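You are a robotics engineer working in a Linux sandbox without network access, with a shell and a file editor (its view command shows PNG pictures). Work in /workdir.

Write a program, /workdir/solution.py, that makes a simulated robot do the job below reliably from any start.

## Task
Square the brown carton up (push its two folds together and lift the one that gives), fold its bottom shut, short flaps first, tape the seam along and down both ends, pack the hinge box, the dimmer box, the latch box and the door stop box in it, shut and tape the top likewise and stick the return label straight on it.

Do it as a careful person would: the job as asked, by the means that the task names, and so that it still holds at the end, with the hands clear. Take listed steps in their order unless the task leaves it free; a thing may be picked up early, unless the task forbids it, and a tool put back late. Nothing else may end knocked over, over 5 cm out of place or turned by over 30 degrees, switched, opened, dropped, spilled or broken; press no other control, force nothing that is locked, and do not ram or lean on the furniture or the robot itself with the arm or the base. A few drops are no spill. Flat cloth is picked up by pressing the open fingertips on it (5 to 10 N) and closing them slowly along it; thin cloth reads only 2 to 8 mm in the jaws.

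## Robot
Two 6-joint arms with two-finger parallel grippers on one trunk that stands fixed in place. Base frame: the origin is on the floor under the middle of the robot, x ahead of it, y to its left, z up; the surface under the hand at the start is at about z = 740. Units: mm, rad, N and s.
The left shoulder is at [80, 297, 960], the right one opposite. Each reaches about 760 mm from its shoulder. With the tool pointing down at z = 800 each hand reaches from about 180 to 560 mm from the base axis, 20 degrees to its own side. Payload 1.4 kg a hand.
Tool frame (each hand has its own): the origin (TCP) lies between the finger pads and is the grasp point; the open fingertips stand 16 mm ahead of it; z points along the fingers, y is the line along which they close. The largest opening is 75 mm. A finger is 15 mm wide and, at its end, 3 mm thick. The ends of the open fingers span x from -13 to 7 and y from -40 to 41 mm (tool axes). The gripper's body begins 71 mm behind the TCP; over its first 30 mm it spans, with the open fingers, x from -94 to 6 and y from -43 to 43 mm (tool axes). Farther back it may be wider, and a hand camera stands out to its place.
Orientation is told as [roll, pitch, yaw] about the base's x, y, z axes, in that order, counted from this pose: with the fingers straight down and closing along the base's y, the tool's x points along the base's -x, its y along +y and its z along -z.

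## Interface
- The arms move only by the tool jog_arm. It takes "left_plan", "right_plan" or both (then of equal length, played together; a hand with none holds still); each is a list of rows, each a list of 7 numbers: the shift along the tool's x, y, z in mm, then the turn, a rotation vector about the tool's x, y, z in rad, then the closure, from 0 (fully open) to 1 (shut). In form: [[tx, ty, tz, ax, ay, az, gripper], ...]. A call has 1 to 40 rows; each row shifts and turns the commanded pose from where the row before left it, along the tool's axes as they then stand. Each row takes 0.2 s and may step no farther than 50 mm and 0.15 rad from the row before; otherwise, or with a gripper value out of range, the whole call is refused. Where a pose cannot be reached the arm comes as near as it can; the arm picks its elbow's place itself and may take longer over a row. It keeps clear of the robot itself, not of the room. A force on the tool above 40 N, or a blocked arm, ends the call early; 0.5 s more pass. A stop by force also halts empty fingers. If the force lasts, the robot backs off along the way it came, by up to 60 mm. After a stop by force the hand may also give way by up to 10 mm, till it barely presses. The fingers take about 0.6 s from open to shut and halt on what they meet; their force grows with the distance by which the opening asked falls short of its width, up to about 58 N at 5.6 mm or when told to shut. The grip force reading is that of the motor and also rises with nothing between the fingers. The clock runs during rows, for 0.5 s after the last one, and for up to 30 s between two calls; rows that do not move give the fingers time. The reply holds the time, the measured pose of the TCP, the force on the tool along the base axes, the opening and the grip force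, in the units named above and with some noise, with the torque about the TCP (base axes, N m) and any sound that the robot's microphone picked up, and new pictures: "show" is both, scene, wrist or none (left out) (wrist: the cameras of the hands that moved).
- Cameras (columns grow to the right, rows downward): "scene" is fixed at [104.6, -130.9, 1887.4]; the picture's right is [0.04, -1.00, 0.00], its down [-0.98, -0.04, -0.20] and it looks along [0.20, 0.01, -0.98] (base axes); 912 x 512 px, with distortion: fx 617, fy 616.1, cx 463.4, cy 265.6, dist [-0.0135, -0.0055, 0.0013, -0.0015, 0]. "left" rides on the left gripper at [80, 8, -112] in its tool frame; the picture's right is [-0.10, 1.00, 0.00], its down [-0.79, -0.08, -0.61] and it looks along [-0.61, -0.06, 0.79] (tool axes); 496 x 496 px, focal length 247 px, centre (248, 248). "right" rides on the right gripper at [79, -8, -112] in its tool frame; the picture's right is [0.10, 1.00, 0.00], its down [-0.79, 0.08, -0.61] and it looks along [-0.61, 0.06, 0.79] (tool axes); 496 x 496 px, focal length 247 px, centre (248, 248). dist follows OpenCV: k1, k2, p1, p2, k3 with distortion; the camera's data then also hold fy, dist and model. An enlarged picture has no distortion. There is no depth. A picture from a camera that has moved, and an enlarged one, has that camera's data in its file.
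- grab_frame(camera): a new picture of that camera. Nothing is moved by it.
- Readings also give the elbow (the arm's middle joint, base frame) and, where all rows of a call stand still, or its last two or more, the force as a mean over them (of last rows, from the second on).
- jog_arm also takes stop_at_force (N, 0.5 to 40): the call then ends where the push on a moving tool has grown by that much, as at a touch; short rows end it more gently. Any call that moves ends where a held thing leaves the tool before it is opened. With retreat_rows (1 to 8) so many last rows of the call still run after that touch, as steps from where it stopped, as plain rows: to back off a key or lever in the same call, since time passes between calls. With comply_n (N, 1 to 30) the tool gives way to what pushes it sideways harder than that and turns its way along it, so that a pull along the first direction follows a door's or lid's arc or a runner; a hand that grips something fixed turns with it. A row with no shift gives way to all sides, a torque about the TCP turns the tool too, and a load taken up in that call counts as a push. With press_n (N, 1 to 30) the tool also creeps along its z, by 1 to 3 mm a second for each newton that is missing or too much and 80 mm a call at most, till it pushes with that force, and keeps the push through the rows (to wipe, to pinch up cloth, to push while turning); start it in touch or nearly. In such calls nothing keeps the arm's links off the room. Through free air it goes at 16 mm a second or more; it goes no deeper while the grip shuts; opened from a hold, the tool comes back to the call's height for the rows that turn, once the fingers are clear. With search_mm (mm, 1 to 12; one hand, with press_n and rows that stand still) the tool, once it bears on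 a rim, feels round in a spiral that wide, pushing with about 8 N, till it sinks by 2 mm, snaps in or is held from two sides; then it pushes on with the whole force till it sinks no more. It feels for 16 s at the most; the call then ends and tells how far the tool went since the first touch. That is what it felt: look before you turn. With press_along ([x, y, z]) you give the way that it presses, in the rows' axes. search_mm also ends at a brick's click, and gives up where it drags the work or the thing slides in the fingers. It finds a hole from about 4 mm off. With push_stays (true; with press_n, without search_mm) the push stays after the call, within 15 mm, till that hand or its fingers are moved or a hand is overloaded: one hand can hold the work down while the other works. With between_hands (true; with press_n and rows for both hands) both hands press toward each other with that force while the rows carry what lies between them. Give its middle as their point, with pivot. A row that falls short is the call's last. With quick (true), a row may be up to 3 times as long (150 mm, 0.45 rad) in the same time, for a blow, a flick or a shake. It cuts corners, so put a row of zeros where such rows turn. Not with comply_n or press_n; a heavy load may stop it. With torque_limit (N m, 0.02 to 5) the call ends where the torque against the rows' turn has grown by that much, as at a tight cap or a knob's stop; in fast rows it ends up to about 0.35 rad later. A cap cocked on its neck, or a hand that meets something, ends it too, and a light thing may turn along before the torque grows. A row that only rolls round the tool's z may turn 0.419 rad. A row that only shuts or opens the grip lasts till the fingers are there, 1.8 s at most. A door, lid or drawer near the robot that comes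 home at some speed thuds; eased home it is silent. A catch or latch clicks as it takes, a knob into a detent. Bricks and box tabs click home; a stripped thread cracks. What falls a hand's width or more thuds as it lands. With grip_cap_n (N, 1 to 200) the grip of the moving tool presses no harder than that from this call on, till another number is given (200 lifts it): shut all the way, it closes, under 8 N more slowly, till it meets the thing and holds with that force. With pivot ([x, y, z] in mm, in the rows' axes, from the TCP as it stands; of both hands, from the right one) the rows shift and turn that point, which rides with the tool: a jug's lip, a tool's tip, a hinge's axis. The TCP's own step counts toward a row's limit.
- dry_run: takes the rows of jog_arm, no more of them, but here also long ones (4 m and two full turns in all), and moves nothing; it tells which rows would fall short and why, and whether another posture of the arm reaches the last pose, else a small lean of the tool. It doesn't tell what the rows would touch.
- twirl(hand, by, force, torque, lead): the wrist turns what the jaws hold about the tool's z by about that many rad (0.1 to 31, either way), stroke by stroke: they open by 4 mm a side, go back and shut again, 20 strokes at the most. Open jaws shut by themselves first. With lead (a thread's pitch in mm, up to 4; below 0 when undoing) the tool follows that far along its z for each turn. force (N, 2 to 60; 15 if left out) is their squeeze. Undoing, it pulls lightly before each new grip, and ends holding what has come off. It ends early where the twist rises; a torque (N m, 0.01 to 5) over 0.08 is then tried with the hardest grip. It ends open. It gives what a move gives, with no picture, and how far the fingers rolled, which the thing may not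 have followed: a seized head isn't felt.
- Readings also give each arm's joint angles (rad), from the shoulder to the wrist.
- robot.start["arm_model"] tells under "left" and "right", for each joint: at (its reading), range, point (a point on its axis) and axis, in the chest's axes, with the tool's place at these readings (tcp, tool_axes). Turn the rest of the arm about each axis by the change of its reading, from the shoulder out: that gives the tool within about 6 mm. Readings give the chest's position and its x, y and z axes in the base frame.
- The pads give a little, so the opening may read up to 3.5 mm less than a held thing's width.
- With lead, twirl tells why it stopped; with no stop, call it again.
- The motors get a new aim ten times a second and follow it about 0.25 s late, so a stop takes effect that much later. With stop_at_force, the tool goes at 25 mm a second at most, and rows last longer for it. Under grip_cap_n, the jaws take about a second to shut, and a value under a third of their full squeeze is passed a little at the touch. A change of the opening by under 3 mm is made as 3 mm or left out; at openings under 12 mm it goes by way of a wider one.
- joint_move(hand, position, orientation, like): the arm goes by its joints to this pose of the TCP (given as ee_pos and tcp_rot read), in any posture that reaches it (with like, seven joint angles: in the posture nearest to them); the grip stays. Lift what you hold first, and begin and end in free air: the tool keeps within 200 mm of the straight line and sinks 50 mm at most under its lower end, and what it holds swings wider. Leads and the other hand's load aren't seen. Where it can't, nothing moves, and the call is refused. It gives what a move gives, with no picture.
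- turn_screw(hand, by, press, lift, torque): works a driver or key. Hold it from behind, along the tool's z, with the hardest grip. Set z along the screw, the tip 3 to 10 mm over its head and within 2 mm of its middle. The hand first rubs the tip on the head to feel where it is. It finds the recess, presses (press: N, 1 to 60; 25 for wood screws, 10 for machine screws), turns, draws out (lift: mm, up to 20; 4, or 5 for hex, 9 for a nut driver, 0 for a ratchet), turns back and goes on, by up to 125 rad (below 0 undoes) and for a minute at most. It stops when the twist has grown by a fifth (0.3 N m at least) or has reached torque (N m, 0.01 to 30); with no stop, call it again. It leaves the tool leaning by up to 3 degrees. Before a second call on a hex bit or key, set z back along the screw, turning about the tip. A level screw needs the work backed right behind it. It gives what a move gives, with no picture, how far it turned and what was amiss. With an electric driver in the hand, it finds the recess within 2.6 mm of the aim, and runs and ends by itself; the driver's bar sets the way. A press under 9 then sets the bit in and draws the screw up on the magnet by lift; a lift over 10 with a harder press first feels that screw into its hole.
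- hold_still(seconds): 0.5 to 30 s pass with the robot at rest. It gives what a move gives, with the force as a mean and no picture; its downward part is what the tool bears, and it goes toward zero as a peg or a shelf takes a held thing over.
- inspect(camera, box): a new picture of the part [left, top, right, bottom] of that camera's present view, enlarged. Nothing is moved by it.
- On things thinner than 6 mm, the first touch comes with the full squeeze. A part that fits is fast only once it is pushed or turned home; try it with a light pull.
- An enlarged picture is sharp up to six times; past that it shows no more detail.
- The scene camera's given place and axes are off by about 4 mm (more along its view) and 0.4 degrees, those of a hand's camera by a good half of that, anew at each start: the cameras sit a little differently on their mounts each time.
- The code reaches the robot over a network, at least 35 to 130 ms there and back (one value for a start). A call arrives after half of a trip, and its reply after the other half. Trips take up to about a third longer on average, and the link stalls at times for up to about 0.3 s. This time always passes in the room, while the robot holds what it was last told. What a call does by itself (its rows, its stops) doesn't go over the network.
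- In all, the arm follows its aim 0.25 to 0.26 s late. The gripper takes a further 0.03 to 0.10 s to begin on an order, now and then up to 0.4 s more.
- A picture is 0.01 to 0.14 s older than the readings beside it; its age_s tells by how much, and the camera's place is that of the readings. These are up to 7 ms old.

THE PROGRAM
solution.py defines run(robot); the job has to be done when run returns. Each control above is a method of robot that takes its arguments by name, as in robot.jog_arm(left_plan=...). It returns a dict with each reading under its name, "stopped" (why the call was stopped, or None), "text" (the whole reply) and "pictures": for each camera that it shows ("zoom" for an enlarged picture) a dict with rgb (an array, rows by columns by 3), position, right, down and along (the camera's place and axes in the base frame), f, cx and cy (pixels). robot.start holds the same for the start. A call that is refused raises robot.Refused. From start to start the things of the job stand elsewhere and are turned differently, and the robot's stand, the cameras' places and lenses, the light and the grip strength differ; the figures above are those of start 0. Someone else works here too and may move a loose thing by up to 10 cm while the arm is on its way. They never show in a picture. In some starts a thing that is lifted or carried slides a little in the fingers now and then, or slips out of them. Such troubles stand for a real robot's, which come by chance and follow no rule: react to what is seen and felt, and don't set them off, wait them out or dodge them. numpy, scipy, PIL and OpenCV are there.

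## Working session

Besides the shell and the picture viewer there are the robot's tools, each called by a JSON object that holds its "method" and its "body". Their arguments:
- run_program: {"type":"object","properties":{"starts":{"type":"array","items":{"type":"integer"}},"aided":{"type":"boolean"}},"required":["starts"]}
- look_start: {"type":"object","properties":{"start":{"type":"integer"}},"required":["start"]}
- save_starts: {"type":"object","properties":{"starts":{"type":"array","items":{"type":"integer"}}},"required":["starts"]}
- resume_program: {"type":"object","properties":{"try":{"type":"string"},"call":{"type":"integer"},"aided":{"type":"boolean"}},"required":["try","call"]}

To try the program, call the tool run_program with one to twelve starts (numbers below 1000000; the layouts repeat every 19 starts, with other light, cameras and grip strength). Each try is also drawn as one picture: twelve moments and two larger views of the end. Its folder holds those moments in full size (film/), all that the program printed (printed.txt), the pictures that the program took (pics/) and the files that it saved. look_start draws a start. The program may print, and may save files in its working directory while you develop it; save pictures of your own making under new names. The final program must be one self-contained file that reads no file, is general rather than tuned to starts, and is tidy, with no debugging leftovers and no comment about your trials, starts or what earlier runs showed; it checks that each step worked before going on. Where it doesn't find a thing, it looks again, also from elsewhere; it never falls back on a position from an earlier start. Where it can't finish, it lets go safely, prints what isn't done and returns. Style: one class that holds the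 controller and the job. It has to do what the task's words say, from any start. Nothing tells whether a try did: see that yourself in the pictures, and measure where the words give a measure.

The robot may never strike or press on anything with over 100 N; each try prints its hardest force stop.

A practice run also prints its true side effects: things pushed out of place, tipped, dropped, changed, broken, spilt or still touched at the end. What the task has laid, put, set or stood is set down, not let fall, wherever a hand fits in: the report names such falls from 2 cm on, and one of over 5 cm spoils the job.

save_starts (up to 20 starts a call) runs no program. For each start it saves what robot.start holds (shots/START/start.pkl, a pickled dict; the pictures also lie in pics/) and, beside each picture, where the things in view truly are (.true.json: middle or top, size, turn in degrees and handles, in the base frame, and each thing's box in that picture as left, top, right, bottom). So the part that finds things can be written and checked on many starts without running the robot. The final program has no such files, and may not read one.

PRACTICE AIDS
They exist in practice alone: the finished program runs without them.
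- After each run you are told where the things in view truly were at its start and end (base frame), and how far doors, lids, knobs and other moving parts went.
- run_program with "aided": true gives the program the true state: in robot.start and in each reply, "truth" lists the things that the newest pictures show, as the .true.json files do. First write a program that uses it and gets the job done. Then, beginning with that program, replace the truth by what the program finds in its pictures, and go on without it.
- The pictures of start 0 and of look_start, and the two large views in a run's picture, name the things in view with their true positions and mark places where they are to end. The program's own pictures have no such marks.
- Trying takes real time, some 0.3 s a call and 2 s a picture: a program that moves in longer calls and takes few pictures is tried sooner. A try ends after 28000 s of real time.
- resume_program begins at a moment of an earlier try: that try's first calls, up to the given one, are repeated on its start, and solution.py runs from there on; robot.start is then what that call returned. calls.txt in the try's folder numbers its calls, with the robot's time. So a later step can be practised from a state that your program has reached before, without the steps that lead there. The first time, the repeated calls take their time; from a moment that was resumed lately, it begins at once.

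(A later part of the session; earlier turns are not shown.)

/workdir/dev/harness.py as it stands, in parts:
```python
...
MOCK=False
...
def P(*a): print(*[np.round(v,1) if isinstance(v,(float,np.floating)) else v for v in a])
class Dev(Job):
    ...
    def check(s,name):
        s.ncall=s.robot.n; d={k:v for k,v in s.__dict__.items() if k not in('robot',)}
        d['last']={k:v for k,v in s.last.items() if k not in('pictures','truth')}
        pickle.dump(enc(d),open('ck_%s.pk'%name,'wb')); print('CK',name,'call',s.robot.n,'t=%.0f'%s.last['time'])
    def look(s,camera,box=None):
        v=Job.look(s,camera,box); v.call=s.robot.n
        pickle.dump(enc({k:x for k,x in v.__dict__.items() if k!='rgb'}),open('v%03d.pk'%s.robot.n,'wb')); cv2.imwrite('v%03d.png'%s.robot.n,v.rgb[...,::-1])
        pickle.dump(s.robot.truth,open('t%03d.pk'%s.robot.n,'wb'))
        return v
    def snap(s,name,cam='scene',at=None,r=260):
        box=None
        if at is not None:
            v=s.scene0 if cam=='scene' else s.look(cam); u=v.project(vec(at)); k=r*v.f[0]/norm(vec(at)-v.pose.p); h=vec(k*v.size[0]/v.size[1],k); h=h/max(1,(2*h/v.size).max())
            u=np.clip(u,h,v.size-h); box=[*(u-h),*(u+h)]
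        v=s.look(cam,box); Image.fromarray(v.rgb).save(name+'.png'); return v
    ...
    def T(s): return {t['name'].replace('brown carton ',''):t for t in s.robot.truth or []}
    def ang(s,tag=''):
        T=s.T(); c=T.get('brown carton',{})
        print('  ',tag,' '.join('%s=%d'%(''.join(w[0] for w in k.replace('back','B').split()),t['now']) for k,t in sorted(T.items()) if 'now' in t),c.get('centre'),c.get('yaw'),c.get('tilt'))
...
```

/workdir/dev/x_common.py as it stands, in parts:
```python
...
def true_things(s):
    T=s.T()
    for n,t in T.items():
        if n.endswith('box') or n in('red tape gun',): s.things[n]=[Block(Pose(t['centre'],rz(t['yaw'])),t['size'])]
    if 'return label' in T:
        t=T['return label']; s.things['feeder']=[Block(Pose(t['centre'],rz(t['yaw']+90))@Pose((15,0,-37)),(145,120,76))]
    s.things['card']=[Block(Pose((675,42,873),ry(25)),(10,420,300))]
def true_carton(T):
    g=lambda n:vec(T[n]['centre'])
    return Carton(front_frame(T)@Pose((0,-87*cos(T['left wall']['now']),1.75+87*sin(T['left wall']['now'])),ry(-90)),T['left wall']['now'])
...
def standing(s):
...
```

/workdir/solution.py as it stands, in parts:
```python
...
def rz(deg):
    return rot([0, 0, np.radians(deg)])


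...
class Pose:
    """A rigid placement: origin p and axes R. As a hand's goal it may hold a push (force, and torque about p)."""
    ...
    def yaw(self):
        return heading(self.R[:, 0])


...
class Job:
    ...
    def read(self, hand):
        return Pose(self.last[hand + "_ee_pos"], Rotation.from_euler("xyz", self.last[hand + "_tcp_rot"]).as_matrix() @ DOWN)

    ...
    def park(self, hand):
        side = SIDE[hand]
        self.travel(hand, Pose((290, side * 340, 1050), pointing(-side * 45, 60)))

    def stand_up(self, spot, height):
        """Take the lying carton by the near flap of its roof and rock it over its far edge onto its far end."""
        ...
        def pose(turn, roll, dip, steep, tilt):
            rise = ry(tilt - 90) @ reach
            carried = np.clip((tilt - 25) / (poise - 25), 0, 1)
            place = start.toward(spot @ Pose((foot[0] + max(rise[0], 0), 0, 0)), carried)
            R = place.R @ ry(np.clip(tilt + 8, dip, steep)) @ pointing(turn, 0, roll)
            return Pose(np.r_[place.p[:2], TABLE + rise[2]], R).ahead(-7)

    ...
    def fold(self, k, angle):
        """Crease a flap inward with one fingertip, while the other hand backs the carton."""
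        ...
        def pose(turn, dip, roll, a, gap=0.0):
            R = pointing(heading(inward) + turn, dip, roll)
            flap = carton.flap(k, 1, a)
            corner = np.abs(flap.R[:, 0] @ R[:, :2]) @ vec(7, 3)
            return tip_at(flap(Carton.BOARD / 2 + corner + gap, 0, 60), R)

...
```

```bash
cd /workdir && cat src/10_motion.py src/12_planning.py
```

```text
class Job:
    """The controller of the two arms and the packing job."""

    def __init__(self, robot):
        self.robot = robot
        self.last = robot.start
        self.offset = {h: np.zeros(6) for h in HANDS}
        self.lens_error = {c: Pose() for c in HANDS + ("scene",)}
        self.mount = {h: self.read(h).inv() @ View(h, robot.start["pictures"][h]).told for h in HANDS}
        self.sent = {h: self.read(h) for h in HANDS}
        self.goal = dict(self.sent)
        self.load = {h: None for h in HANDS}
        self.grip = {h: 0.0 for h in HANDS}
        self.held = {h: None for h in HANDS}
        self.things = {}
        self.carton = None

    # ---- poses: "read" is what the motors tell, all others are corrected by the joint offsets

    def read(self, hand):
        return Pose(self.last[hand + "_ee_pos"], Rotation.from_euler("xyz", self.last[hand + "_tcp_rot"]).as_matrix() @ DOWN)

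    def corrected(self, hand, pose):
        return forward(hand, inverse(hand, pose)[0] + self.offset[hand])

    def at(self, hand):
        return self.corrected(hand, self.read(hand))

    def aim(self, hand):
        return self.goal[hand]

    def give(self, hand, pose):
        """How far the soft joints yield to the pose's push and to the weight in the hand."""
        push = pose.push
        if self.load[hand] is not None:
            weight, middle = self.load[hand]
            push = push + pose.pushing((0, 0, weight), pose(middle)).push
        return jacobian(hand, inverse(hand, pose)[0]).T @ push / STIFFNESS if push.any() else np.zeros(6)

    def spring(self, hand, point):
        """The arm's stiffness (N/mm, a matrix) at a point that rides with the tool."""
        pose = self.aim(hand)
        J = vec([pose.pushing(f, point).push for f in np.eye(3)]) @ jacobian(hand, inverse(hand, pose)[0])
        return np.linalg.inv(1000 * (J / STIFFNESS) @ J.T + 0.3 * np.eye(3))

    def room(self, hand, pose):
        """Least distance to a joint limit (degrees) or to the end of the reach (mm)."""
        q, room = inverse(hand, pose)
        q = q - self.offset[hand]
        return min(room + 3 * (room > 3), np.degrees(np.minimum(q - LIMITS[:, 0], LIMITS[:, 1] - q)).min())

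    def force(self, hand):
        return vec(self.last[hand + "_force"])

    def width(self, hand):
        return float(self.last[hand + "_grip_width"])

    # ---- motion

    def play(self, plans, **options):
        """Play lists of (pose, closure), one a row. Returns False if the motion was stopped."""
        count = max(len(plan) for plan in plans.values())
        for first in range(0, count, 40):
            rows = {}
            for hand, plan in plans.items():
                rows[hand + "_plan"] = []
                for i in range(first, min(count, first + 40)):
                    pose, self.grip[hand] = plan[min(i, len(plan) - 1)]
                    self.goal[hand] = pose
                    q = inverse(hand, pose)[0] - self.offset[hand] + self.give(hand, pose)
                    step = self.sent[hand].inv() @ forward(hand, np.clip(q, LIMITS[:, 0] + 0.005, LIMITS[:, 1] - 0.005))
                    shift, turn = step.p, log(step.R)
                    scale = 1 / max(1.0, norm(shift) / 49.5, norm(turn) / 0.149)
                    self.sent[hand] = self.sent[hand] @ Pose(shift * scale, rot(turn * scale))
                    row = np.r_[shift * scale, turn * scale, self.grip[hand]]
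                    rows[hand + "_plan"].append([round(float(v), 6) for v in row])
            self.last = self.robot.jog_arm(**rows, **options)
            if self.last["stopped"] or "press_n" in options or "comply_n" in options:
                for hand in plans:
                    self.sent[hand], self.goal[hand] = self.read(hand), self.at(hand)
            if self.last["stopped"]:
                return False
        return True

    def move(self, left=None, right=None, speed=150.0, spin=35.0, grip=None, rest=0, joints=False, **options):
        """Move through poses on straight lines (or by the joints), at mm/s and degrees/s."""
        ways = {h: w if isinstance(w, list) else [w] for h, w in (("left", left), ("right", right)) if w is not None}
        now = {h: self.aim(h) for h in ways}
        closure = {h: self.grip[h] if grip is None else grip[h] if isinstance(grip, dict) else grip for h in ways}
        plans = {h: [] for h in ways}
        for i in range(max(len(w) for w in ways.values())):
            goal = {h: w[min(i, len(w) - 1)] for h, w in ways.items()}
            seconds = 0.0
            for h in ways:
                probe = [self.between(h, now[h], goal[h], t, joints) for t in np.linspace(0, 1, 7 if joints else 2)]
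                seconds = max(seconds, norm(goal[h].push[:3] - now[h].push[:3]) / 10)
                for a, b in zip(probe, probe[1:]):
                    part = max(norm(b.p - a.p) / speed, np.degrees(norm(log(a.R.T @ b.R))) / spin)
                    seconds = max(seconds, part * (len(probe) - 1))
            count = max(1, int(np.ceil(seconds / 0.2 - 0.05)))
            for h in ways:
                plans[h] += [(self.between(h, now[h], goal[h], k / count, joints), closure[h]) for k in range(1, count + 1)]
            now = goal
        return self.play({h: plan + plan[-1:] * rest for h, plan in plans.items()}, **options)

    @staticmethod
    def between(hand, a, b, t, joints):
        if not joints:
            return a.toward(b, t)
        pose = forward(hand, (1 - t) * inverse(hand, a)[0] + t * inverse(hand, b)[0])
        return Pose(pose.p, pose.R, a.push + t * (b.push - a.push))

    def go(self, hand, way, **options):
        return self.move(**{hand: way}, **options)

    def jaws(self, hand, opening, rest=3, **options):
        """Set the opening in mm."""
        return self.go(hand, self.aim(hand), grip=float(np.clip(1 - opening / 75, 0, 1)), rest=rest, **options)

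    def settle(self, within=0.8, tries=3, **goals):
        """Move to poses in free air, and take out what the joints' friction leaves over."""
        sent = dict(goals)
        self.move(**sent, speed=60, rest=1)
        for _ in range(tries):
            misses = {h: goals[h].p - self.at(h).p for h in goals}
            if max(norm(m) for m in misses.values()) < within:
                break
            sent = {h: sent[h] + 0.8 * np.clip(misses[h], -8, 8) for h in goals}
            self.move(**sent, speed=60, rest=1)
        return {h: sent[h].p - goals[h].p for h in goals}

    # ---- keeping clear of things

    def blocks(self, *without):
        found = {"table": [Block(Pose((0, 0, TABLE - 50)), (4000, 4000, 100))],
                 "trunk": [Block(Pose((-20, 0, 885)), (360, 820, 30)), Block(Pose((-50, 0, 1400)), (70, 70, 1000))],
                 "carton": self.carton.blocks() if self.carton else [], **self.things}
        return [block for name, blocks in found.items() if name not in without for block in blocks]

    def balls(self, hand, pose=None, opening=None):
        q = pose if isinstance(pose, np.ndarray) else inverse(hand, pose or self.aim(hand))[0]
        if opening is None:
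            opening = max(self.width(hand), 75 * (1 - self.grip[hand]))
        return arm_balls(hand, q, opening, self.held[hand])

    def rate(self, hand, way, blocks, opening=None, other=None, touching=0, enough=15.0, beat=-999.0):
        """The least of joint room (degrees) and clearance (mm) along a way. Blocks may be given pose by pose."""
        worst = enough
        for pose in way:
            worst = min(worst, self.room(hand, pose))
            if worst <= beat:
                return worst
        for i, pose in enumerate(way):
            balls = self.balls(hand, pose, opening)
            if touching:
                balls = balls[norm(balls[:, :3] - pose(0, 0, 16)) > touching]
            worst = min(worst, distance(balls, blocks[i] if isinstance(blocks[0], list) else blocks),
                        999 if other is None else ball_distance(balls, other) - 10)
            if worst <= beat:
                break
        return worst

    def choose(self, hand, make, options, blocks, opening=None, other=None, touching=0, enough=15.0, least=0.0, what="the work"):
        """The first of the options whose way is rated high enough, or else the best."""
        best, rating = None, -999.0
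        for option in options:
            this = self.rate(hand, make(*option), blocks, opening, other, touching, enough, rating)
            if this > rating:
                best, rating = option, this
            if rating >= enough:
                break
        if rating < least:
            raise Failed("the %s hand has no room for %s" % (hand, what))
        return best

    def route(self, hand, goal, blocks, opening=None):
        """Joint angles to pass through on a free way to the goal (two random trees, then short cuts)."""
        other = self.balls(OTHER[hand])
        ends = [inverse(hand, pose)[0] for pose in (self.aim(hand), goal)]
        low, high = LIMITS[:, 0] + self.offset[hand] + 0.04, LIMITS[:, 1] + self.offset[hand] - 0.04

        def gap(balls):
            return min(distance(balls, blocks), ball_distance(balls, other) - 10)

        end_balls = [self.balls(hand, q, opening) for q in ends]
        end_gaps = [gap(balls) - 2 for balls in end_balls]

        def free(a, b):
            t = 0.0
            while t < 1:
                balls = self.balls(hand, a + t * (b - a), opening)
                needed = min([20.0] + [g + 0.1 * norm(balls - e).max() for g, e in zip(end_gaps, end_balls)])
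                spare = gap(balls) - needed
                if spare < 0:
                    return False
                t += (0.8 * spare + 6) / (100 * norm(self.balls(hand, a + (t + 0.01) * (b - a), opening) - balls).max() + 1e-6)
            return True

        if free(*ends):
            return ends[1:]
        random = np.random.default_rng(0)
        trees = [[[q]] for q in ends]
        for attempt in range(1500):
            own, far = trees[attempt % 2], trees[1 - attempt % 2]
            wish = ends[0] + random.uniform(0, 1, 6) * (ends[1] - ends[0]) + random.normal(0, 0.3 + attempt / 2000, 6)
            branch = min(own, key=lambda b: norm(b[-1] - wish))
            step = np.clip(wish, low, high) - branch[-1]
            q = branch[-1] + step * min(1.0, random.uniform(0.1, 0.9) / norm(step))
            if not free(q, branch[-1]):
                continue
            own.append(branch + [q])
            meeting = min(far, key=lambda b: norm(b[-1] - q))
            if free(q, meeting[-1]):
                path = (own[-1] + meeting[::-1])[::1 - 2 * (attempt % 2)]
                for _ in range(40):
                    i, j = sorted(random.choice(len(path) - 1, 2, replace=False))
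                    a, b = [path[k] + random.uniform() * (path[k + 1] - path[k]) for k in (i, j)]
                    if free(a, b):
                        path = path[:i + 1] + [a, b] + path[j + 1:]
                corners = [0]
                while corners[-1] < len(path) - 1:
                    i = corners[-1]
                    corners.append(next(j for j in range(len(path) - 1, i, -1) if j == i + 1 or free(path[i], path[j])))
                return [path[i] for i in corners[1:]]
        raise Failed("no free way for the %s arm" % hand)

    def travel(self, hand, goal, opening=None, blocks=None, speed=220.0):
        """Bring a hand to a pose through free air, around what stands in the way."""
        widest = None if opening is None else max(opening, self.width(hand))
        way = [forward(hand, q) for q in self.route(hand, goal, self.blocks() if blocks is None else blocks, widest)]
        if not self.go(hand, [pose for pose in way for _ in range(2)], joints=True, speed=speed, spin=40,
                       grip=None if opening is None else 1 - opening / 75):
            raise Failed("the %s arm met something on its way" % hand)
```

```bash
cd /workdir && cat src/20_calibration.py src/40_turning.py src/45_folding.py
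```

```text
    # ---- cameras and self-calibration

    def place_view(self, view):
        """Give a view the corrected place of its camera."""
        if view.name == "scene":
            view.pose = view.told @ self.lens_error["scene"]
        else:
            view.tool = self.corrected(view.name, view.told @ self.mount[view.name].inv())
            view.pose = view.tool @ self.mount[view.name] @ self.lens_error[view.name]
        return view

    def look(self, camera, box=None):
        if box is None:
            picture = self.robot.grab_frame(camera=camera)["pictures"][camera]
        else:
            picture = self.robot.inspect(camera=camera, box=[int(v) for v in box])["pictures"]["zoom"]
        view = self.place_view(View(camera, picture))
        view.opening = None if camera == "scene" else self.width(camera)
        return view

    @staticmethod
    def features(view):
        """SIFT features of a picture and of slanted copies of it, so that far-apart views match."""
        gray = cv2.cvtColor(view.rgb, cv2.COLOR_RGB2GRAY)
        mask = np.full(gray.shape, 255, np.uint8)
        if view.name != "scene":
            outline = [(240, 200), (258, 200), (330, 315), (405, 340), (405, 420), (355, 496), (140, 496), (90, 420),
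                       (90, 340), (168, 315)]
            cv2.fillPoly(mask, [np.int32(outline * view.size / 496)], 0)
        sift = cv2.SIFT_create(nfeatures=900 if view.name != "scene" else 2000, contrastThreshold=0.015)
        places, marks = [np.zeros((0, 2))], [np.zeros((0, 128), np.float32)]
        for squeeze, angle in ((1, 0), (1.8, 0), (1.8, 45), (1.8, 90), (1.8, 135)):
            M = 1.3 * np.diag([1 / squeeze, 1]) @ rz(angle)[:2, :2]
            corners = vec([(0, 0), (1, 0), (0, 1), (1, 1)]) * view.size @ M.T
            warp, size = np.c_[M, -corners.min(0)], tuple(int(v) for v in np.ptp(corners, axis=0))
            keys, marked = sift.detectAndCompute(cv2.warpAffine(gray, warp, size, flags=cv2.INTER_CUBIC),
                                                 cv2.erode(cv2.warpAffine(mask, warp, size), np.ones((9, 9))))
            if keys:
                places.append((vec([k.pt for k in keys]) - 0.25 - warp[:, 2]) @ np.linalg.inv(M).T + 0.5)
                marks.append(np.sqrt(marked / marked.sum(1, keepdims=True)))
        return np.vstack(places), np.vstack(marks)

    def match_views(self, views):
        """Pairs of rays that meet in one point: both views' numbers and both rays."""
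        found = [self.features(v) for v in views]
        pairs = []
        for i, (places_i, marks_i) in enumerate(found):
            for j, (places_j, marks_j) in enumerate(found[:i]):
                if views[i].name == views[j].name == "scene" or min(len(places_i), len(places_j)) < 20:
                    continue
                likeness = marks_i @ marks_j.T
                best = likeness.argmax(1)
                top = likeness[np.arange(len(best)), best]
                keep = np.flatnonzero((top > 0.88) & (top >= likeness.max(0)[best]))
                elsewhere = np.abs(places_j[None] - places_j[best[keep]][:, None]).max(2) > 5
                second = np.where(elsewhere, likeness[keep], 0).max(1)
                keep = keep[1 - top[keep] < 0.56 * (1 - second)]
                if len(keep) >= 8:
                    pairs.append(np.c_[np.tile([i, j], (len(keep), 1)), views[i].rays(places_i[keep]),
                                       views[j].rays(places_j[best[keep]])])
        if not pairs:
            raise Failed("the cameras see nothing in common")
        pairs = np.vstack(pairs)
        return pairs[:, 0].astype(int), pairs[:, 1].astype(int), pairs[:, 2:5], pairs[:, 5:8]

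    def calibrate(self, views):
        """Find the joint offsets and camera mounts with which the rays of matched features meet."""
        first, second, rays_a, rays_b = self.match_views(views)
        n = len(views)
        lens = np.r_[[0.005] * 3, [2.0] * 3]
        arm = np.r_[np.radians([1.5, 0.6, 0.6, 2.5, 2.5, 3.0]), lens]
        play = np.r_[[0.0015] * 3, [0.5] * 3]
        spread = np.r_[arm, arm, [0.007] * 3, [4.0] * 3,
                       np.ravel([play * (0.02 if v.name == "scene" else 1) for v in views])]

        def cameras(x):
            for k, hand in enumerate(HANDS):
                self.offset[hand] = x[12 * k:12 * k + 6].copy()
            for name, k in (("left", 6), ("right", 18), ("scene", 24)):
                self.lens_error[name] = Pose(x[k + 3:k + 6], rot(x[k:k + 3]))
            return [self.place_view(v).pose for v in views]

        x = np.zeros(len(spread))
        for scale in [0.06] * 3 + [0.025] * 3 + [0.01] * 4 + [0.004] * 4 + [0.002] * 6:
            chain = np.c_[np.zeros((6 * n, 30)), np.eye(6 * n)]
            moved = [cameras(x + np.eye(len(x))[k] * spread * 0.01) for k in range(30)]
            poses = cameras(x)
            for k in range(30):
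                chain[:, k] = np.ravel([np.r_[log(b.R @ a.R.T), b.p - a.p] for a, b in zip(poses, moved[k])]) / (0.01 * spread[k])
            own = x[30:].reshape(n, 6)
            R = vec([rot(d[:3]) @ pose.R for d, pose in zip(own, poses)])
            P = vec([pose.p for pose in poses]) + own[:, 3:]
            a, b = np.einsum("nij,nj->ni", R[first], rays_a), np.einsum("nij,nj->ni", R[second], rays_b)
            length = norm(P[second] - P[first])[:, None]
            t = (P[second] - P[first]) / length
            normal = np.cross(a, b)
            miss = (normal * t).sum(1)
            lever = np.hypot(norm(np.cross(b, t)), norm(np.cross(t, a))) + 1e-6
            weight = (lever > 0.2) / (1 + (miss / lever / scale) ** 2) / (lever * scale * 2)
            slide = (normal - t * miss[:, None]) / length
            values = np.c_[np.cross(a, np.cross(b, t)), -slide, np.cross(b, np.cross(t, a)), slide] * weight[:, None]
            columns = np.c_[6 * first[:, None] + np.arange(6), 6 * second[:, None] + np.arange(6)]
            J = sparse.csr_matrix((values.ravel(), (np.repeat(np.arange(len(miss)), 12), columns.ravel())),
                                  shape=(len(miss), 6 * n))
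            x -= np.linalg.solve(chain.T @ (J.T @ J).toarray() @ chain + np.diag(spread ** -2.0),
                                 chain.T @ (J.T @ (miss * weight)) + x / spread ** 2)
        cameras(x)
        self.goal = {h: self.corrected(h, self.sent[h]) for h in HANDS}
        good = np.abs(miss / lever) < 0.003
        return good.sum(), good.mean()

    def survey(self):
        """Look over the table from several postures with both hands, and calibrate on those pictures."""
        postures = [((230, 430, 1030), (0, -25, 0)), ((400, 400, 940), (-55, -35, 10)), ((330, 170, 1060), (25, -35, -20)),
                    ((400, 150, 910), (65, -5, 0)), ((210, 190, 960), (-25, -25, 25)), ((340, 330, 1010), (15, -10, -30)),
                    ((250, 500, 990), (-20, -10, 0))]
        views = []
        self.move(**{h: Pose(np.maximum(self.aim(h).p, (-999, -999, 980)), self.aim(h).R) for h in HANDS}, grip=1.0)
        for (x, y, z), (yaw, pitch, roll) in postures:
            goals = {h: Pose((x, s * y, z), rz(s * yaw) @ rx(s * roll) @ ry(pitch) @ DOWN) for h, s in SIDE.items()}
            self.move(**goals, joints=True, speed=220, spin=40, rest=2)
            views += [self.look(h) for h in HANDS]
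        views.append(self.look("scene"))
        count, share = self.calibrate(views)
        if count < 500 or share < 0.4:
            raise Failed("the cameras could not be calibrated")
        return views

    # ---- turning the carton

    def park(self, hand):
        side = SIDE[hand]
        self.travel(hand, Pose((290, side * 340, 1050), pointing(-side * 45, 60)))

    def stand_up(self, spot, height):
        """Take the lying carton by the near flap of its roof and rock it over its far edge onto its far end."""
        carton = self.carton
        pinch = vec(Carton.WIDTH / 2, 0, Carton.LONG + 68)
        foot = vec(-Carton.HALF[0], 0, -height)
        reach = pinch - foot
        poise = np.degrees(np.arctan2(reach[2], reach[0]))
        start = Pose(carton.flap(2)(0, 0, 68), rz(heading(-carton.pose.R[:, 2])))

        def pose(turn, roll, dip, steep, tilt):
            rise = ry(tilt - 90) @ reach
            carried = np.clip((tilt - 25) / (poise - 25), 0, 1)
            place = start.toward(spot @ Pose((foot[0] + max(rise[0], 0), 0, 0)), carried)
            R = place.R @ ry(np.clip(tilt + 8, dip, steep)) @ pointing(turn, 0, roll)
            return Pose(np.r_[place.p[:2], TABLE + rise[2]], R).ahead(-7)

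        def way(*option):
            return [pose(*option, 0).ahead(-45)] + [pose(*option, t) for t in (0, 25, 42, poise, 75, 90)]

        hand, others = "right", self.blocks("carton")
        self.park("left")
        options = [(turn, roll, dip, steep) for dip, steep, turn, roll in product((24, 30, 36), (60, 52), (0, 15, -15, 30), (90, -90))]
        option = self.choose(hand, way, options, others, 34, enough=8, what="standing the carton up")
        self.travel(hand, way(*option)[0], 34)
        self.go(hand, pose(*option, 0), speed=60, rest=1)
        self.jaws(hand, 0)
        if self.width(hand) < 1.5:
            raise Failed("the flap was missed")
        self.go(hand, [pose(*option, t) for t in np.linspace(5, poise + 6, 12)], speed=90)
        self.go(hand, [pose(*option, t) for t in np.linspace(poise + 6, 80, 4)], speed=70, grip=1 - 15 / 75)
        self.go(hand, [pose(*option, t) for t in (85, 90)], speed=50, grip=1 - 24 / 75, rest=2)
        self.go(hand, [pose(*option, 90), pose(*option, 90).ahead(-25) + (0, 0, 25)], speed=60, grip=0.4)
        self.carton = Carton(Pose(np.r_[spot.p[:2], TABLE + height], spot.R), carton.square, carton.upper, carton.lower)

    # ---- flaps

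    def brace(self, hand, k):
        """Set the open fingertips against a wall, so that the carton can be pushed from the other side."""
        wall = self.carton.wall(k)[0]

        def way(dip, swing, roll, gaps=(25, 0)):
            R = wall.R @ rx(swing) @ pointing(180, dip, roll)
            return [Pose(wall(Carton.BOARD / 2 + gap + 7 * sin(dip), 0, 15), R).ahead(-16) for gap in gaps]

        options = [(dip, swing, roll) for swing, dip, roll in product((0, 20, -20, 40, -40), (35, 25, 45), (0, 180))]
        option = self.choose(hand, way, options, self.blocks(), 70, touching=60, enough=8, what="bracing the carton")
        return way(*option)

    def fold(self, k, angle):
        """Crease a flap inward with one fingertip, while the other hand backs the carton."""
        carton = self.carton
        hand = ("left", "right", "left", "right")[k]
        other, inward = OTHER[hand], -carton.wall(k)[0].R[:, 0]
        first = carton.upper[k]

        def pose(turn, dip, roll, a, gap=0.0):
            R = pointing(heading(inward) + turn, dip, roll)
            flap = carton.flap(k, 1, a)
            corner = np.abs(flap.R[:, 0] @ R[:, :2]) @ vec(7, 3)
            return tip_at(flap(Carton.BOARD / 2 + corner + gap, 0, 60), R)

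        angles, blocks = [first] + list(np.linspace(first, angle, 4)), []
        for carton.upper[k] in angles:
            blocks.append(self.blocks())
        carton.upper[k] = first
        backing = self.brace(other, k ^ 1)
        options = [(turn, dip, roll) for turn, dip, roll in
                   product((0, 25, -25, 45, -45, 60, -60), (50, 40, 60, 30), (0, 40, -40, 80, -80, 120, -120, 160, -160))]
        option = self.choose(hand, lambda *o: [pose(*o, a, 25 * (i == 0)) for i, a in enumerate(angles)], options, blocks, 0,
                             self.balls(other, backing[1], 70), touching=35, enough=7, what="folding a flap")
        self.travel(other, backing[0], 70)
        self.travel(hand, pose(*option, first, 25), 0)
        self.move(**{other: backing[1], hand: pose(*option, first)}, speed=50)
        push, shift = vec(-4.0 if k < 2 else -5.5, 0, 0), 0.0
        for a in np.linspace(first, angle, int((angle - first) / 15) + 2)[1:]:
            turned, goal = carton.flap(k, 1, a).R, pose(*option, a) + shift * inward
            back = backing[1].pushing(-inward * max(turned @ push @ inward - 1, 0))
            self.move(**{hand: goal.pushing(turned @ push, goal(0, 0, 16)), other: back}, speed=60)
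            shift = max((self.at(other)(0, 0, 16) - backing[1](0, 0, 16)) @ inward, -10)
            lag = pose(*option, a)(0, 0, 16) + shift * inward - self.at(hand)(0, 0, 16)
            push = np.clip(push + 0.7 * turned.T @ self.spring(hand, goal(0, 0, 16)) @ lag, (-18, -4, -4), (0, 4, 4))
            self.note("fold", a, lag @ turned, push, shift)
        carton.upper[k] = angle / 2
        self.move(**{hand: [pose(*option, a) + shift * inward for a in (angle - 15, 0.6 * angle)] + [pose(*option, angle / 2, 30)],
                     other: [backing[1], backing[0]]}, speed=70)
```

```bash
cd /workdir && cat dev/b.py dev/harness.py dev/mock.py dev/x_common.py dev/e9.py
```

```text
#!/usr/bin/env python3
"""b.py exp.py [checkpoint.pk]  -> /workdir/solution.py (dev build)"""
import sys,glob,base64,zlib,ast,pickle
src=''.join(open(f).read() for f in sorted(glob.glob('/workdir/src/[0-8]*.py')))
st=base64.b64encode(zlib.compress(open(sys.argv[2],'rb').read())).decode() if len(sys.argv)>2 else ''
out=src+open('/workdir/dev/harness.py').read()+'STATE=%r\n'%st+open(sys.argv[1]).read()
ast.parse(out); open('/workdir/solution.py','w').write(out)
if st: print('resume at call',pickle.load(open(sys.argv[2],'rb'))['ncall'])
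if st and '-n' not in sys.argv:
    import subprocess; sys.stdout.flush(); subprocess.run(['python3','/workdir/dev/mock.py']+sys.argv[2:])

import json,pickle,base64,zlib,time,traceback
from PIL import Image
np.set_printoptions(precision=1,suppress=True,linewidth=200)
MOCK=False
class Counter:
    def __init__(s,robot,n): s.__dict__.update(r=robot,n=n,start=robot.start,Refused=robot.Refused,truth=robot.start.get('truth'),log=open('log.txt','w'))
    def __getattr__(s,k):
        f=getattr(s.r,k)
        def g(**kw):
            r=f(**kw); s.n+=1
            if r.get('truth'): s.truth=r['truth']
            s.log.write('#%d %s %s | %s\n'%(s.n,k,{a:(len(b) if a.endswith('plan') else b) for a,b in kw.items()},r['text'].replace('\n',' ')[:900])); s.log.flush()
            if r.get('stopped'): print('  [%d] STOP'%s.n,r['stopped'][:90])
            return r
        return g
def P(*a): print(*[np.round(v,1) if isinstance(v,(float,np.floating)) else v for v in a])
class Dev(Job):
    def __init__(s,robot):
        s.views=0
        if STATE:
            d=pickle.loads(zlib.decompress(base64.b64decode(STATE)))
            s.__dict__.update(dec(d)); s.robot=Counter(robot,s.ncall); s.last=dict(s.last,**{k:v for k,v in robot.start.items() if k.startswith(('left_','right_','time'))})
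            if 'goal' not in s.__dict__: s.goal={h:s.corrected(h,s.sent[h]) for h in HANDS}; s.load={h:None for h in HANDS}
            if 'things' not in s.__dict__: s.things={}; s.carton=None; s.held={h:None for h in HANDS}
        else: Job.__init__(s,Counter(robot,0))
    def check(s,name):
        s.ncall=s.robot.n; d={k:v for k,v in s.__dict__.items() if k not in('robot',)}
        d['last']={k:v for k,v in s.last.items() if k not in('pictures','truth')}
        pickle.dump(enc(d),open('ck_%s.pk'%name,'wb')); print('CK',name,'call',s.robot.n,'t=%.0f'%s.last['time'])
    def look(s,camera,box=None):
        v=Job.look(s,camera,box); v.call=s.robot.n
        pickle.dump(enc({k:x for k,x in v.__dict__.items() if k!='rgb'}),open('v%03d.pk'%s.robot.n,'wb')); cv2.imwrite('v%03d.png'%s.robot.n,v.rgb[...,::-1])
        pickle.dump(s.robot.truth,open('t%03d.pk'%s.robot.n,'wb'))
        return v
    def snap(s,name,cam='scene',at=None,r=260):
        box=None
        if at is not None:
            v=s.scene0 if cam=='scene' else s.look(cam); u=v.project(vec(at)); k=r*v.f[0]/norm(vec(at)-v.pose.p); h=vec(k*v.size[0]/v.size[1],k); h=h/max(1,(2*h/v.size).max())
            u=np.clip(u,h,v.size-h); box=[*(u-h),*(u+h)]
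        v=s.look(cam,box); Image.fromarray(v.rgb).save(name+'.png'); return v
    def note(s,*a):
        P(*a)
        if getattr(s,'verbose',0): s.robot.grab_frame(camera='scene') if s.verbose>1 else 0; s.ang()
    def choose(s,hand,make,options,blocks,*a,**k):
        t=time.time(); options=list(options); least=k.pop('least',0); o=Job.choose(s,hand,make,options,blocks,*a,least=-999,**k); kk={x:y for x,y in k.items() if x!='what'}; r=s.rate(hand,make(*o),blocks,*a,**kk)
        print('#' if r>=least else '!!',hand,k.get('what'),[round(float(v)) if np.isscalar(v) and not isinstance(v,str) else '.' for v in o],'%.0f (%.1fs)'%(r,time.time()-t))
        if r<least and not MOCK: raise Failed('no room for %s'%k.get('what'))
        return o
    def T(s): return {t['name'].replace('brown carton ',''):t for t in s.robot.truth or []}
    def ang(s,tag=''):
        T=s.T(); c=T.get('brown carton',{})
        print('  ',tag,' '.join('%s=%d'%(''.join(w[0] for w in k.replace('back','B').split()),t['now']) for k,t in sorted(T.items()) if 'now' in t),c.get('centre'),c.get('yaw'),c.get('tilt'))
    def rep(s,tag='',hs=HANDS):
        o='%s'%tag
        for h in hs:
            a,c=s.at(h),s.aim(h); o+=' | %s %s e%s F%s w%.1f'%(h[0],a.p.round(),a.p-c.p,s.force(h).round(),s.width(h))
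        print(o)
    def play(s,plans,**o):
        for h,pl in plans.items():
            m=min(s.room(h,p) for p,g in pl)
            if m<0: print('  !! room',h,round(m,1),'call',s.robot.n+1)
            if m<-8 and not MOCK: raise Failed('out of reach')
        r=Job.play(s,plans,**o)
        with open('k.txt','a') as f:
            for h in plans: f.write(json.dumps([s.robot.n,h,list(inverse(h,s.sent[h])[0]),list(inverse(h,s.read(h))[0]),s.last[h+'_force'],s.last[h+'_ft_torque']])+'\n')
        return r
def enc(o):
    if isinstance(o,Pose): return ('POSE',o.p,o.R,o.push)
    if isinstance(o,(Block,Carton)): return ('OBJ',type(o).__name__,enc(o.__dict__))
    if isinstance(o,View): return ('VIEW',enc({k:v for k,v in o.__dict__.items() if k!='rgb'}))
    if isinstance(o,dict): return {k:enc(v) for k,v in o.items()}
    if isinstance(o,(list,tuple)): return type(o)(enc(v) for v in o)
    return o
def dec(o):
    if isinstance(o,tuple) and o and isinstance(o[0],str) and o[0]=='OBJ':
        v=object.__new__(globals()[o[1]]); v.__dict__.update(dec(o[2])); return v
    if isinstance(o,tuple) and o and isinstance(o[0],str) and o[0]=='POSE': return Pose(*o[1:])
    if isinstance(o,tuple) and o and isinstance(o[0],str) and o[0]=='VIEW':
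        v=View.__new__(View); v.__dict__.update(dec(o[1])); return v
    if isinstance(o,dict): return {k:dec(v) for k,v in o.items()}
    if isinstance(o,(list,tuple)): return type(o)(dec(v) for v in o)
    return o
"""kinematic dry run of solution.py: mock.py checkpoint"""
import sys,os,glob,pickle,io,contextlib,traceback
ck=os.path.abspath(sys.argv[1]); os.makedirs('/tmp/mock',exist_ok=True); os.chdir('/tmp/mock')
exec(open('/workdir/solution.py').read())
d=dec(pickle.load(open(ck,'rb'))); truth={}
for f in sorted(glob.glob(os.path.dirname(ck)+'/t[0-9]*.pk')):
    if int(f.split('/t')[-1][:-3])<=d['ncall']: truth.update({t['name']:t for t in pickle.load(open(f,'rb')) or []})
st=pickle.load(open('/workdir/shots/%d/start.pkl'%(int(os.path.dirname(ck).split('start')[-1])%19),'rb'))
class Mock:
    Refused=ValueError
    def __init__(s): s.pose=dict(d['sent']); s.state=dict(d['last'],truth=list(truth.values()),stopped=None); s.start=dict(s.state)
    def jog_arm(s,**k):
        for h in HANDS:
            for r in k.get(h+'_plan',[]): s.pose[h]=s.pose[h]@Pose(r[:3],rot(r[3:6])); s.state[h+'_grip_width']=75*(1-r[6])
            s.state[h+'_ee_pos']=list(s.pose[h].p); s.state[h+'_tcp_rot']=list(Rotation.from_matrix(s.pose[h].R@DOWN).as_euler('xyz'))
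        s.state['time']+=.5+.2*max(len(k.get(h+'_plan',[])) for h in HANDS); return dict(s.state)
    def hold_still(s,**k): return dict(s.state)
    def grab_frame(s,camera): return dict(text='',pictures={camera:st['pictures'][camera]})
    def inspect(s,camera,box): return dict(text='',pictures={'zoom':st['pictures'][camera]})
o=io.StringIO(); m=Mock(); MOCK=True
try:
    with contextlib.redirect_stdout(o): run(m)
except Exception: print(''.join(traceback.format_exc().splitlines(True)[-12:]))
print(''.join(l for l in o.getvalue().splitlines(True) if '!!' in l or l.startswith('#') or '-v' in sys.argv),end='')
print('mock: %.0f s'%(m.state['time']-m.start['time']))
def flat_frame(T):
    ins=T['inside']; C=rz(ins['yaw']+90); return Pose(vec(*ins['top'][:2],740)+C@vec(44.5,0,0),C)
def tip(P,R): return Pose(P,R).ahead(-16)
def front_frame(T):
    c=T['brown carton']; return Pose(vec(*c['centre'][:2],740),rz(c['yaw']+90))
def gun_frame(T):
    g=T['red tape gun']; return Pose(g['centre'],rz(g['yaw']))@Pose((141,-52,0))
UP=np.column_stack([(0,0,-1),(0,-1,0),(-1,0,0)]).astype(float)
def lookat(s,h,cam,at,up=(0,0,1)):
    z=unit(vec(at)-vec(cam)); R=axes(z,y=-vec(up)); return Pose(cam,R)@s.mount[h].inv()
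def gunR(psi,phi):
    d=vec(cos(psi),sin(psi),0); z=vec(0,0,1)
    u=-z*cos(phi)-d*sin(phi); v=-d*cos(phi)+z*sin(phi)
    return np.column_stack([u,v,np.cross(u,v)])
def clamp(h,K,pitch,gap=0,f=0,t=30):
    s=SIDE[h]; e=vec(cos(pitch),0,-sin(pitch)); n=vec(0,-s,0)
    R=axes(n*cos(t)+e*sin(t),x=n); c=-n*(123.4+gap)
    return (K@Pose(c-R@vec(7,0,16),R)).pushing(K.R@n*f,K(c))
def true_things(s):
    T=s.T()
    for n,t in T.items():
        if n.endswith('box') or n in('red tape gun',): s.things[n]=[Block(Pose(t['centre'],rz(t['yaw'])),t['size'])]
    if 'return label' in T:
        t=T['return label']; s.things['feeder']=[Block(Pose(t['centre'],rz(t['yaw']+90))@Pose((15,0,-37)),(145,120,76))]
    s.things['card']=[Block(Pose((675,42,873),ry(25)),(10,420,300))]
def true_carton(T):
    g=lambda n:vec(T[n]['centre'])
    return Carton(front_frame(T)@Pose((0,-87*cos(T['left wall']['now']),1.75+87*sin(T['left wall']['now'])),ry(-90)),T['left wall']['now'])
import itertools
def standing(s):
    T={}
    for cam in ('scene','left','right'):
        s.look(cam); T.update(s.T())
        if all(k in T for k in ('left wall','right wall','brown carton','back wall')): break
    g=lambda n:vec(T[n]['centre'])
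    if 'left wall' in T and 'right wall' in T: y=g('left wall')-g('right wall'); c=(g('left wall')+g('right wall'))/2; yaw=wrap(heading(y)-90,180)
    else: c=(g('brown carton')+g('back wall'))/2; yaw=wrap(T['brown carton']['yaw']+90,180)
    sq=T['left wall']['now'] if 'left wall' in T else 180-T['back wall']['now']
    s.carton.pose=Pose(c,rz(yaw)); s.carton.square=sq; return s.carton
def tool(h,yaw,pitch,lean,spin):
    k=SIDE[h]; return rz(-k*yaw)@ry(-pitch)@rx(-k*lean)@DOWN@rz(k*spin)
def flat_frame(T):
    ins=T['inside']; C=rz(ins['yaw']+90); return Pose(vec(*ins['top'][:2],740)+C@vec(44.5,0,0),C)
def tip(P,R): return Pose(P,R).ahead(-16)
def front_frame(T):
    c=T['brown carton']; return Pose(vec(*c['centre'][:2],740),rz(c['yaw']+90))
def gun_frame(T):
    g=T['red tape gun']; return Pose(g['centre'],rz(g['yaw']))@Pose((141,-52,0))
UP=np.column_stack([(0,0,-1),(0,-1,0),(-1,0,0)]).astype(float)
def lookat(s,h,cam,at,up=(0,0,1)):
    z=unit(vec(at)-vec(cam)); R=axes(z,y=-vec(up)); return Pose(cam,R)@s.mount[h].inv()
def gunR(psi,phi):
    d=vec(cos(psi),sin(psi),0); z=vec(0,0,1)
    u=-z*cos(phi)-d*sin(phi); v=-d*cos(phi)+z*sin(phi)
    return np.column_stack([u,v,np.cross(u,v)])
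def clamp(h,K,pitch,gap=0,f=0,t=30):
    s=SIDE[h]; e=vec(cos(pitch),0,-sin(pitch)); n=vec(0,-s,0)
    R=axes(n*cos(t)+e*sin(t),x=n); c=-n*(123.4+gap)
    return (K@Pose(c-R@vec(7,0,16),R)).pushing(K.R@n*f,K(c))
def true_things(s):
    T=s.T()
    for n,t in T.items():
        if n.endswith('box') or n in('red tape gun',): s.things[n]=[Block(Pose(t['centre'],rz(t['yaw'])),t['size'])]
    if 'return label' in T:
        t=T['return label']; s.things['feeder']=[Block(Pose(t['centre'],rz(t['yaw']+90))@Pose((15,0,-37)),(145,120,76))]
    s.things['card']=[Block(Pose((675,42,873),ry(25)),(10,420,300))]
def true_carton(T):
    g=lambda n:vec(T[n]['centre'])
    return Carton(front_frame(T)@Pose((0,-87*cos(T['left wall']['now']),1.75+87*sin(T['left wall']['now'])),ry(-90)),T['left wall']['now'])
import itertools
def standing(s):
    T={}
    for cam in ('scene','left','right'):
        s.look(cam); T.update(s.T())
        if all(k in T for k in ('left wall','right wall','brown carton','back wall')): break
    g=lambda n:vec(T[n]['centre'])
    if 'left wall' in T and 'right wall' in T: y=g('left wall')-g('right wall'); c=(g('left wall')+g('right wall'))/2; yaw=wrap(heading(y)-90,180)
    else: c=(g('brown carton')+g('back wall'))/2; yaw=wrap(T['brown carton']['yaw']+90,180)
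    sq=T['left wall']['now'] if 'left wall' in T else 180-T['back wall']['now']
    s.carton.pose=Pose(c,rz(yaw)); s.carton.square=sq; return s.carton
def tool(h,yaw,pitch,lean,spin):
    k=SIDE[h]; return rz(-k*yaw)@ry(-pitch)@rx(-k*lean)@DOWN@rz(k*spin)
def run(robot):
    s=Dev(robot); s.look('left'); true_things(s); s.look('scene'); true_things(s); T=s.T(); T.setdefault('left wall',T['right wall']); s.carton=c=true_carton(T)
    s.stand_up(Pose((390,20,740),rz(38)),135.5); s.park('right'); s.verbose=1
    for k,a in ((0,125),(1,125),(3,88),(2,88)):
        if not MOCK: standing(s)
        P('carton',s.carton.pose.p,s.carton.pose.yaw()); s.snap('f%d'%k,at=s.carton.pose.p); s.ang(); s.check('f%d'%k)
        s.fold(k,a)
    s.snap('end',at=s.carton.pose.p); s.ang(); s.check('folded')
```

View /workdir/start0/pics/000_scene.png

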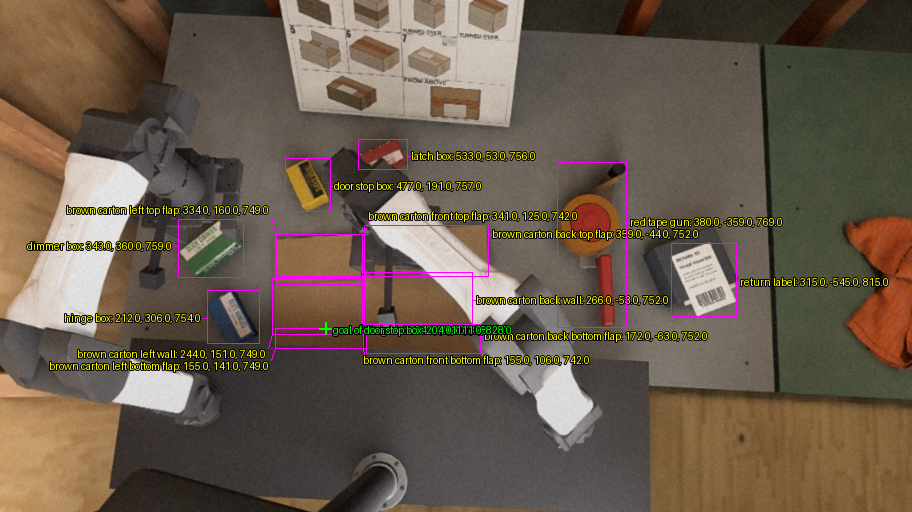

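```bash
cd /workdir && sed -i "s/s.state\[h+'_grip_width'\]=75\*(1-r\[6\])/s.state[h+'_grip_width']=max(3,75*(1-r[6]))/" dev/mock.py && python3 dev/b.py dev/e9.py runs/020_start8/ck_sq.pk; cat dev/lib.py; ls runs/031_start8 runs/031_start8/pics | head -80; ls pics | head
```

```text
resume at call 59
# right standing the carton up [0, -90, 30, 60] 8 (0.0s)
# right bracing the carton [45, 20, 180] 8 (0.0s)
# left folding a flap [0, 50, 0] 7 (0.0s)
# left bracing the carton [35, 0, 0] 8 (0.0s)
# right folding a flap [-45, 50, 0] 7 (0.1s)
!! left bracing the carton [45, -40, 180] -15 (0.0s)
# right folding a flap [0, 50, 0] 7 (0.0s)
  !! room left -15.3 call 100
  !! room left -8.4 call 102
  !! room left -2.3 call 103
  !! room left -2.3 call 104
  !! room left -2.3 call 105
  !! room left -2.3 call 106
  !! room left -2.3 call 107
  !! room left -2.3 call 108
  !! room left -15.3 call 109
!! right bracing the carton [45, -20, 0] -1 (0.0s)
# left folding a flap [60, 50, 0] 7 (0.1s)
  !! room left -13.3 call 112
mock: 93 s
import glob,sys,json
exec(''.join(open(f).read() for f in sorted(glob.glob('/workdir/src/[0-8]*.py')))+open('/workdir/dev/harness.py').read())
def loadview(run,n):
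    v=View.__new__(View); v.__dict__.update(dec(pickle.load(open(f'/workdir/runs/{run}/v{n:03d}.pk','rb')))); v.rgb=cv2.imread(f'/workdir/runs/{run}/v{n:03d}.png')[...,::-1].copy(); return v
def loadtruth(run,n): return {t['name'].replace('brown carton ',''):t for t in pickle.load(open(f'/workdir/runs/{run}/t{n:03d}.pk','rb')) or []}
def viewlist(run): return sorted(int(f.split('/v')[-1][:-3]) for f in glob.glob(f'/workdir/runs/{run}/v[0-9]*.pk'))
def loadjob(run,ck):
    j=Job.__new__(Job); j.__dict__.update(dec(pickle.load(open(f'/workdir/runs/{run}/ck_{ck}.pk','rb')))); return j
def alltruth(s):
    T={}
    for c in ('scene','left','right'):
        for t in json.load(open(f'/workdir/shots/{s%19}/pics/000_{c}.true.json'))['things']: T[t['name'].replace('brown carton ','')]=t
    return T
def poly(im,v,Pts,col=(0,255,255),closed=True,k=1):
    Pts=vec(Pts)
    if closed: Pts=np.vstack([Pts,Pts[:1]])
    for a,b in zip(Pts[:-1],Pts[1:]):
        Q=a+(b-a)*np.linspace(0,1,12)[:,None]; Q=Q[(Q-v.pose.p)@v.pose.R[:,2]>10]
        if len(Q)>1: cv2.polylines(im,[np.round((v.project(Q)*k-.5)*16).astype(np.int32)],False,col,1,cv2.LINE_AA,4)
def rect(v,o,ex,ey,xr,yr,sc,grid=None):
    X,Y=np.meshgrid(np.arange(xr[0],xr[1],1/sc),np.arange(yr[1],yr[0],-1/sc))
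    im=v.sample(v.project(vec(o)+X[...,None]*vec(ex)+Y[...,None]*vec(ey)))
    if grid:
        g=im.copy()
        for x in range(int(np.ceil(xr[0]/grid)*grid),int(xr[1]),grid):
            u=int((x-xr[0])*sc); cv2.line(g,(u,0),(u,g.shape[0]),(0,255,255),1); cv2.putText(im,str(x),(u+2,12),0,.35,(255,255,0),1)
        for y in range(int(np.ceil(yr[0]/grid)*grid),int(yr[1]),grid):
            w=int((yr[1]-y)*sc); cv2.line(g,(0,w),(g.shape[1],w),(0,255,255),1); cv2.putText(im,str(y),(2,w-2),0,.35,(255,255,0),1)
        im=cv2.addWeighted(im,.75,g,.25,0)
    return im
def save(im,f='/tmp/m.png'): Image.fromarray(im).save(f)
def tile(ims,cols,w=None):
    if w: ims=[cv2.resize(i,(w,int(i.shape[0]*w/i.shape[1])),interpolation=cv2.INTER_AREA) for i in ims]
    h=max(i.shape[0] for i in ims);w=max(i.shape[1] for i in ims)
    ims=[np.pad(i,((0,h-i.shape[0]),(0,w-i.shape[1]),(0,0))) for i in ims]; ims+=[ims[0]*0]*(-len(ims)%cols)
    save(np.vstack([np.hstack(ims[i:i+cols]) for i in range(0,len(ims),cols)]))
runs/031_start8:
a120.png
a45.png
a90.png
calls.txt
ck_short.pk
film
film.png
k.txt
log.txt
pics
printed.txt
rel.png
solution.py
t081.pk
t085.pk
t087.pk
t088.pk
t090.pk
t091.pk
t093.pk
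t095.pk
t096.pk
t098.pk
t099.pk
v081.pk
v081.png
v085.pk
v085.png
v087.pk
v087.png
v088.pk
v088.png
v090.pk
v090.png
v091.pk
v091.png
v093.pk
v093.png
v095.pk
v095.png
v096.pk
v096.png
v098.pk
v098.png
v099.pk
v099.png

runs/031_start8/pics:
101_zoom.json
101_zoom.png
102_scene.json
102_scene.png
107_scene.json
107_scene.png
109_scene.json
109_scene.png
110_zoom.json
110_zoom.png
112_scene.json
112_scene.png
113_left.json
113_left.png
115_scene.json
115_scene.png
117_scene.json
117_scene.png
118_left.json
118_left.png
120_scene.json
120_scene.png
121_left.json
121_left.png
```

```bash
cd /workdir && cat > dev/b.py <<'EOF'
#!/usr/bin/env python3
"""b.py exp.py [checkpoint.pk]  -> /workdir/solution.py (dev build)"""
import sys,glob,base64,zlib,ast,pickle
src=''.join(open(f).read() for f in sorted(glob.glob('/workdir/src/[0-8]*.py')))
st=base64.b64encode(zlib.compress(open(sys.argv[2],'rb').read())).decode() if len(sys.argv)>2 else ''
out=src+open('/workdir/dev/harness.py').read()+open('/workdir/dev/x_common.py').read()+'STATE=%r\n'%st+open(sys.argv[1]).read()
ast.parse(out); open('/workdir/solution.py','w').write(out)
if st: print('resume at call',pickle.load(open(sys.argv[2],'rb'))['ncall'])
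if st and '-n' not in sys.argv:
    import subprocess; sys.stdout.flush(); subprocess.run(['python3','/workdir/dev/mock.py']+sys.argv[2:])
EOF
cat > dev/e9.py <<'EOF'
def run(robot):
    s=Dev(robot); s.look('left'); true_things(s); s.look('scene'); true_things(s); T=s.T(); T.setdefault('left wall',T['right wall']); s.carton=c=true_carton(T)
    s.stand_up(Pose((390,20,740),rz(38)),135.5); s.park('right'); s.verbose=2
    s.snap('card',at=(675,42,873),r=130)
    for k,a in ((0,140),(1,140)):
        if not MOCK: standing(s)
        P('carton',s.carton.pose.p,s.carton.pose.yaw()); s.snap('f%d'%k,at=s.carton.pose.p); s.ang(); s.check('f%d'%k)
        s.fold(k,a)
    s.snap('end',at=s.carton.pose.p); s.ang(); s.check('folded')
EOF
python3 dev/b.py dev/e9.py runs/020_start8/ck_sq.pk
```

```text
resume at call 59
# right standing the carton up [0, -90, 30, 60] 8 (0.0s)
# right bracing the carton [45, 20, 180] 8 (0.0s)
# left folding a flap [0, 60, 0] 7 (0.0s)
# left bracing the carton [35, 0, 0] 8 (0.0s)
# right folding a flap [-45, 60, 0] 7 (0.1s)
mock: 62 s
```

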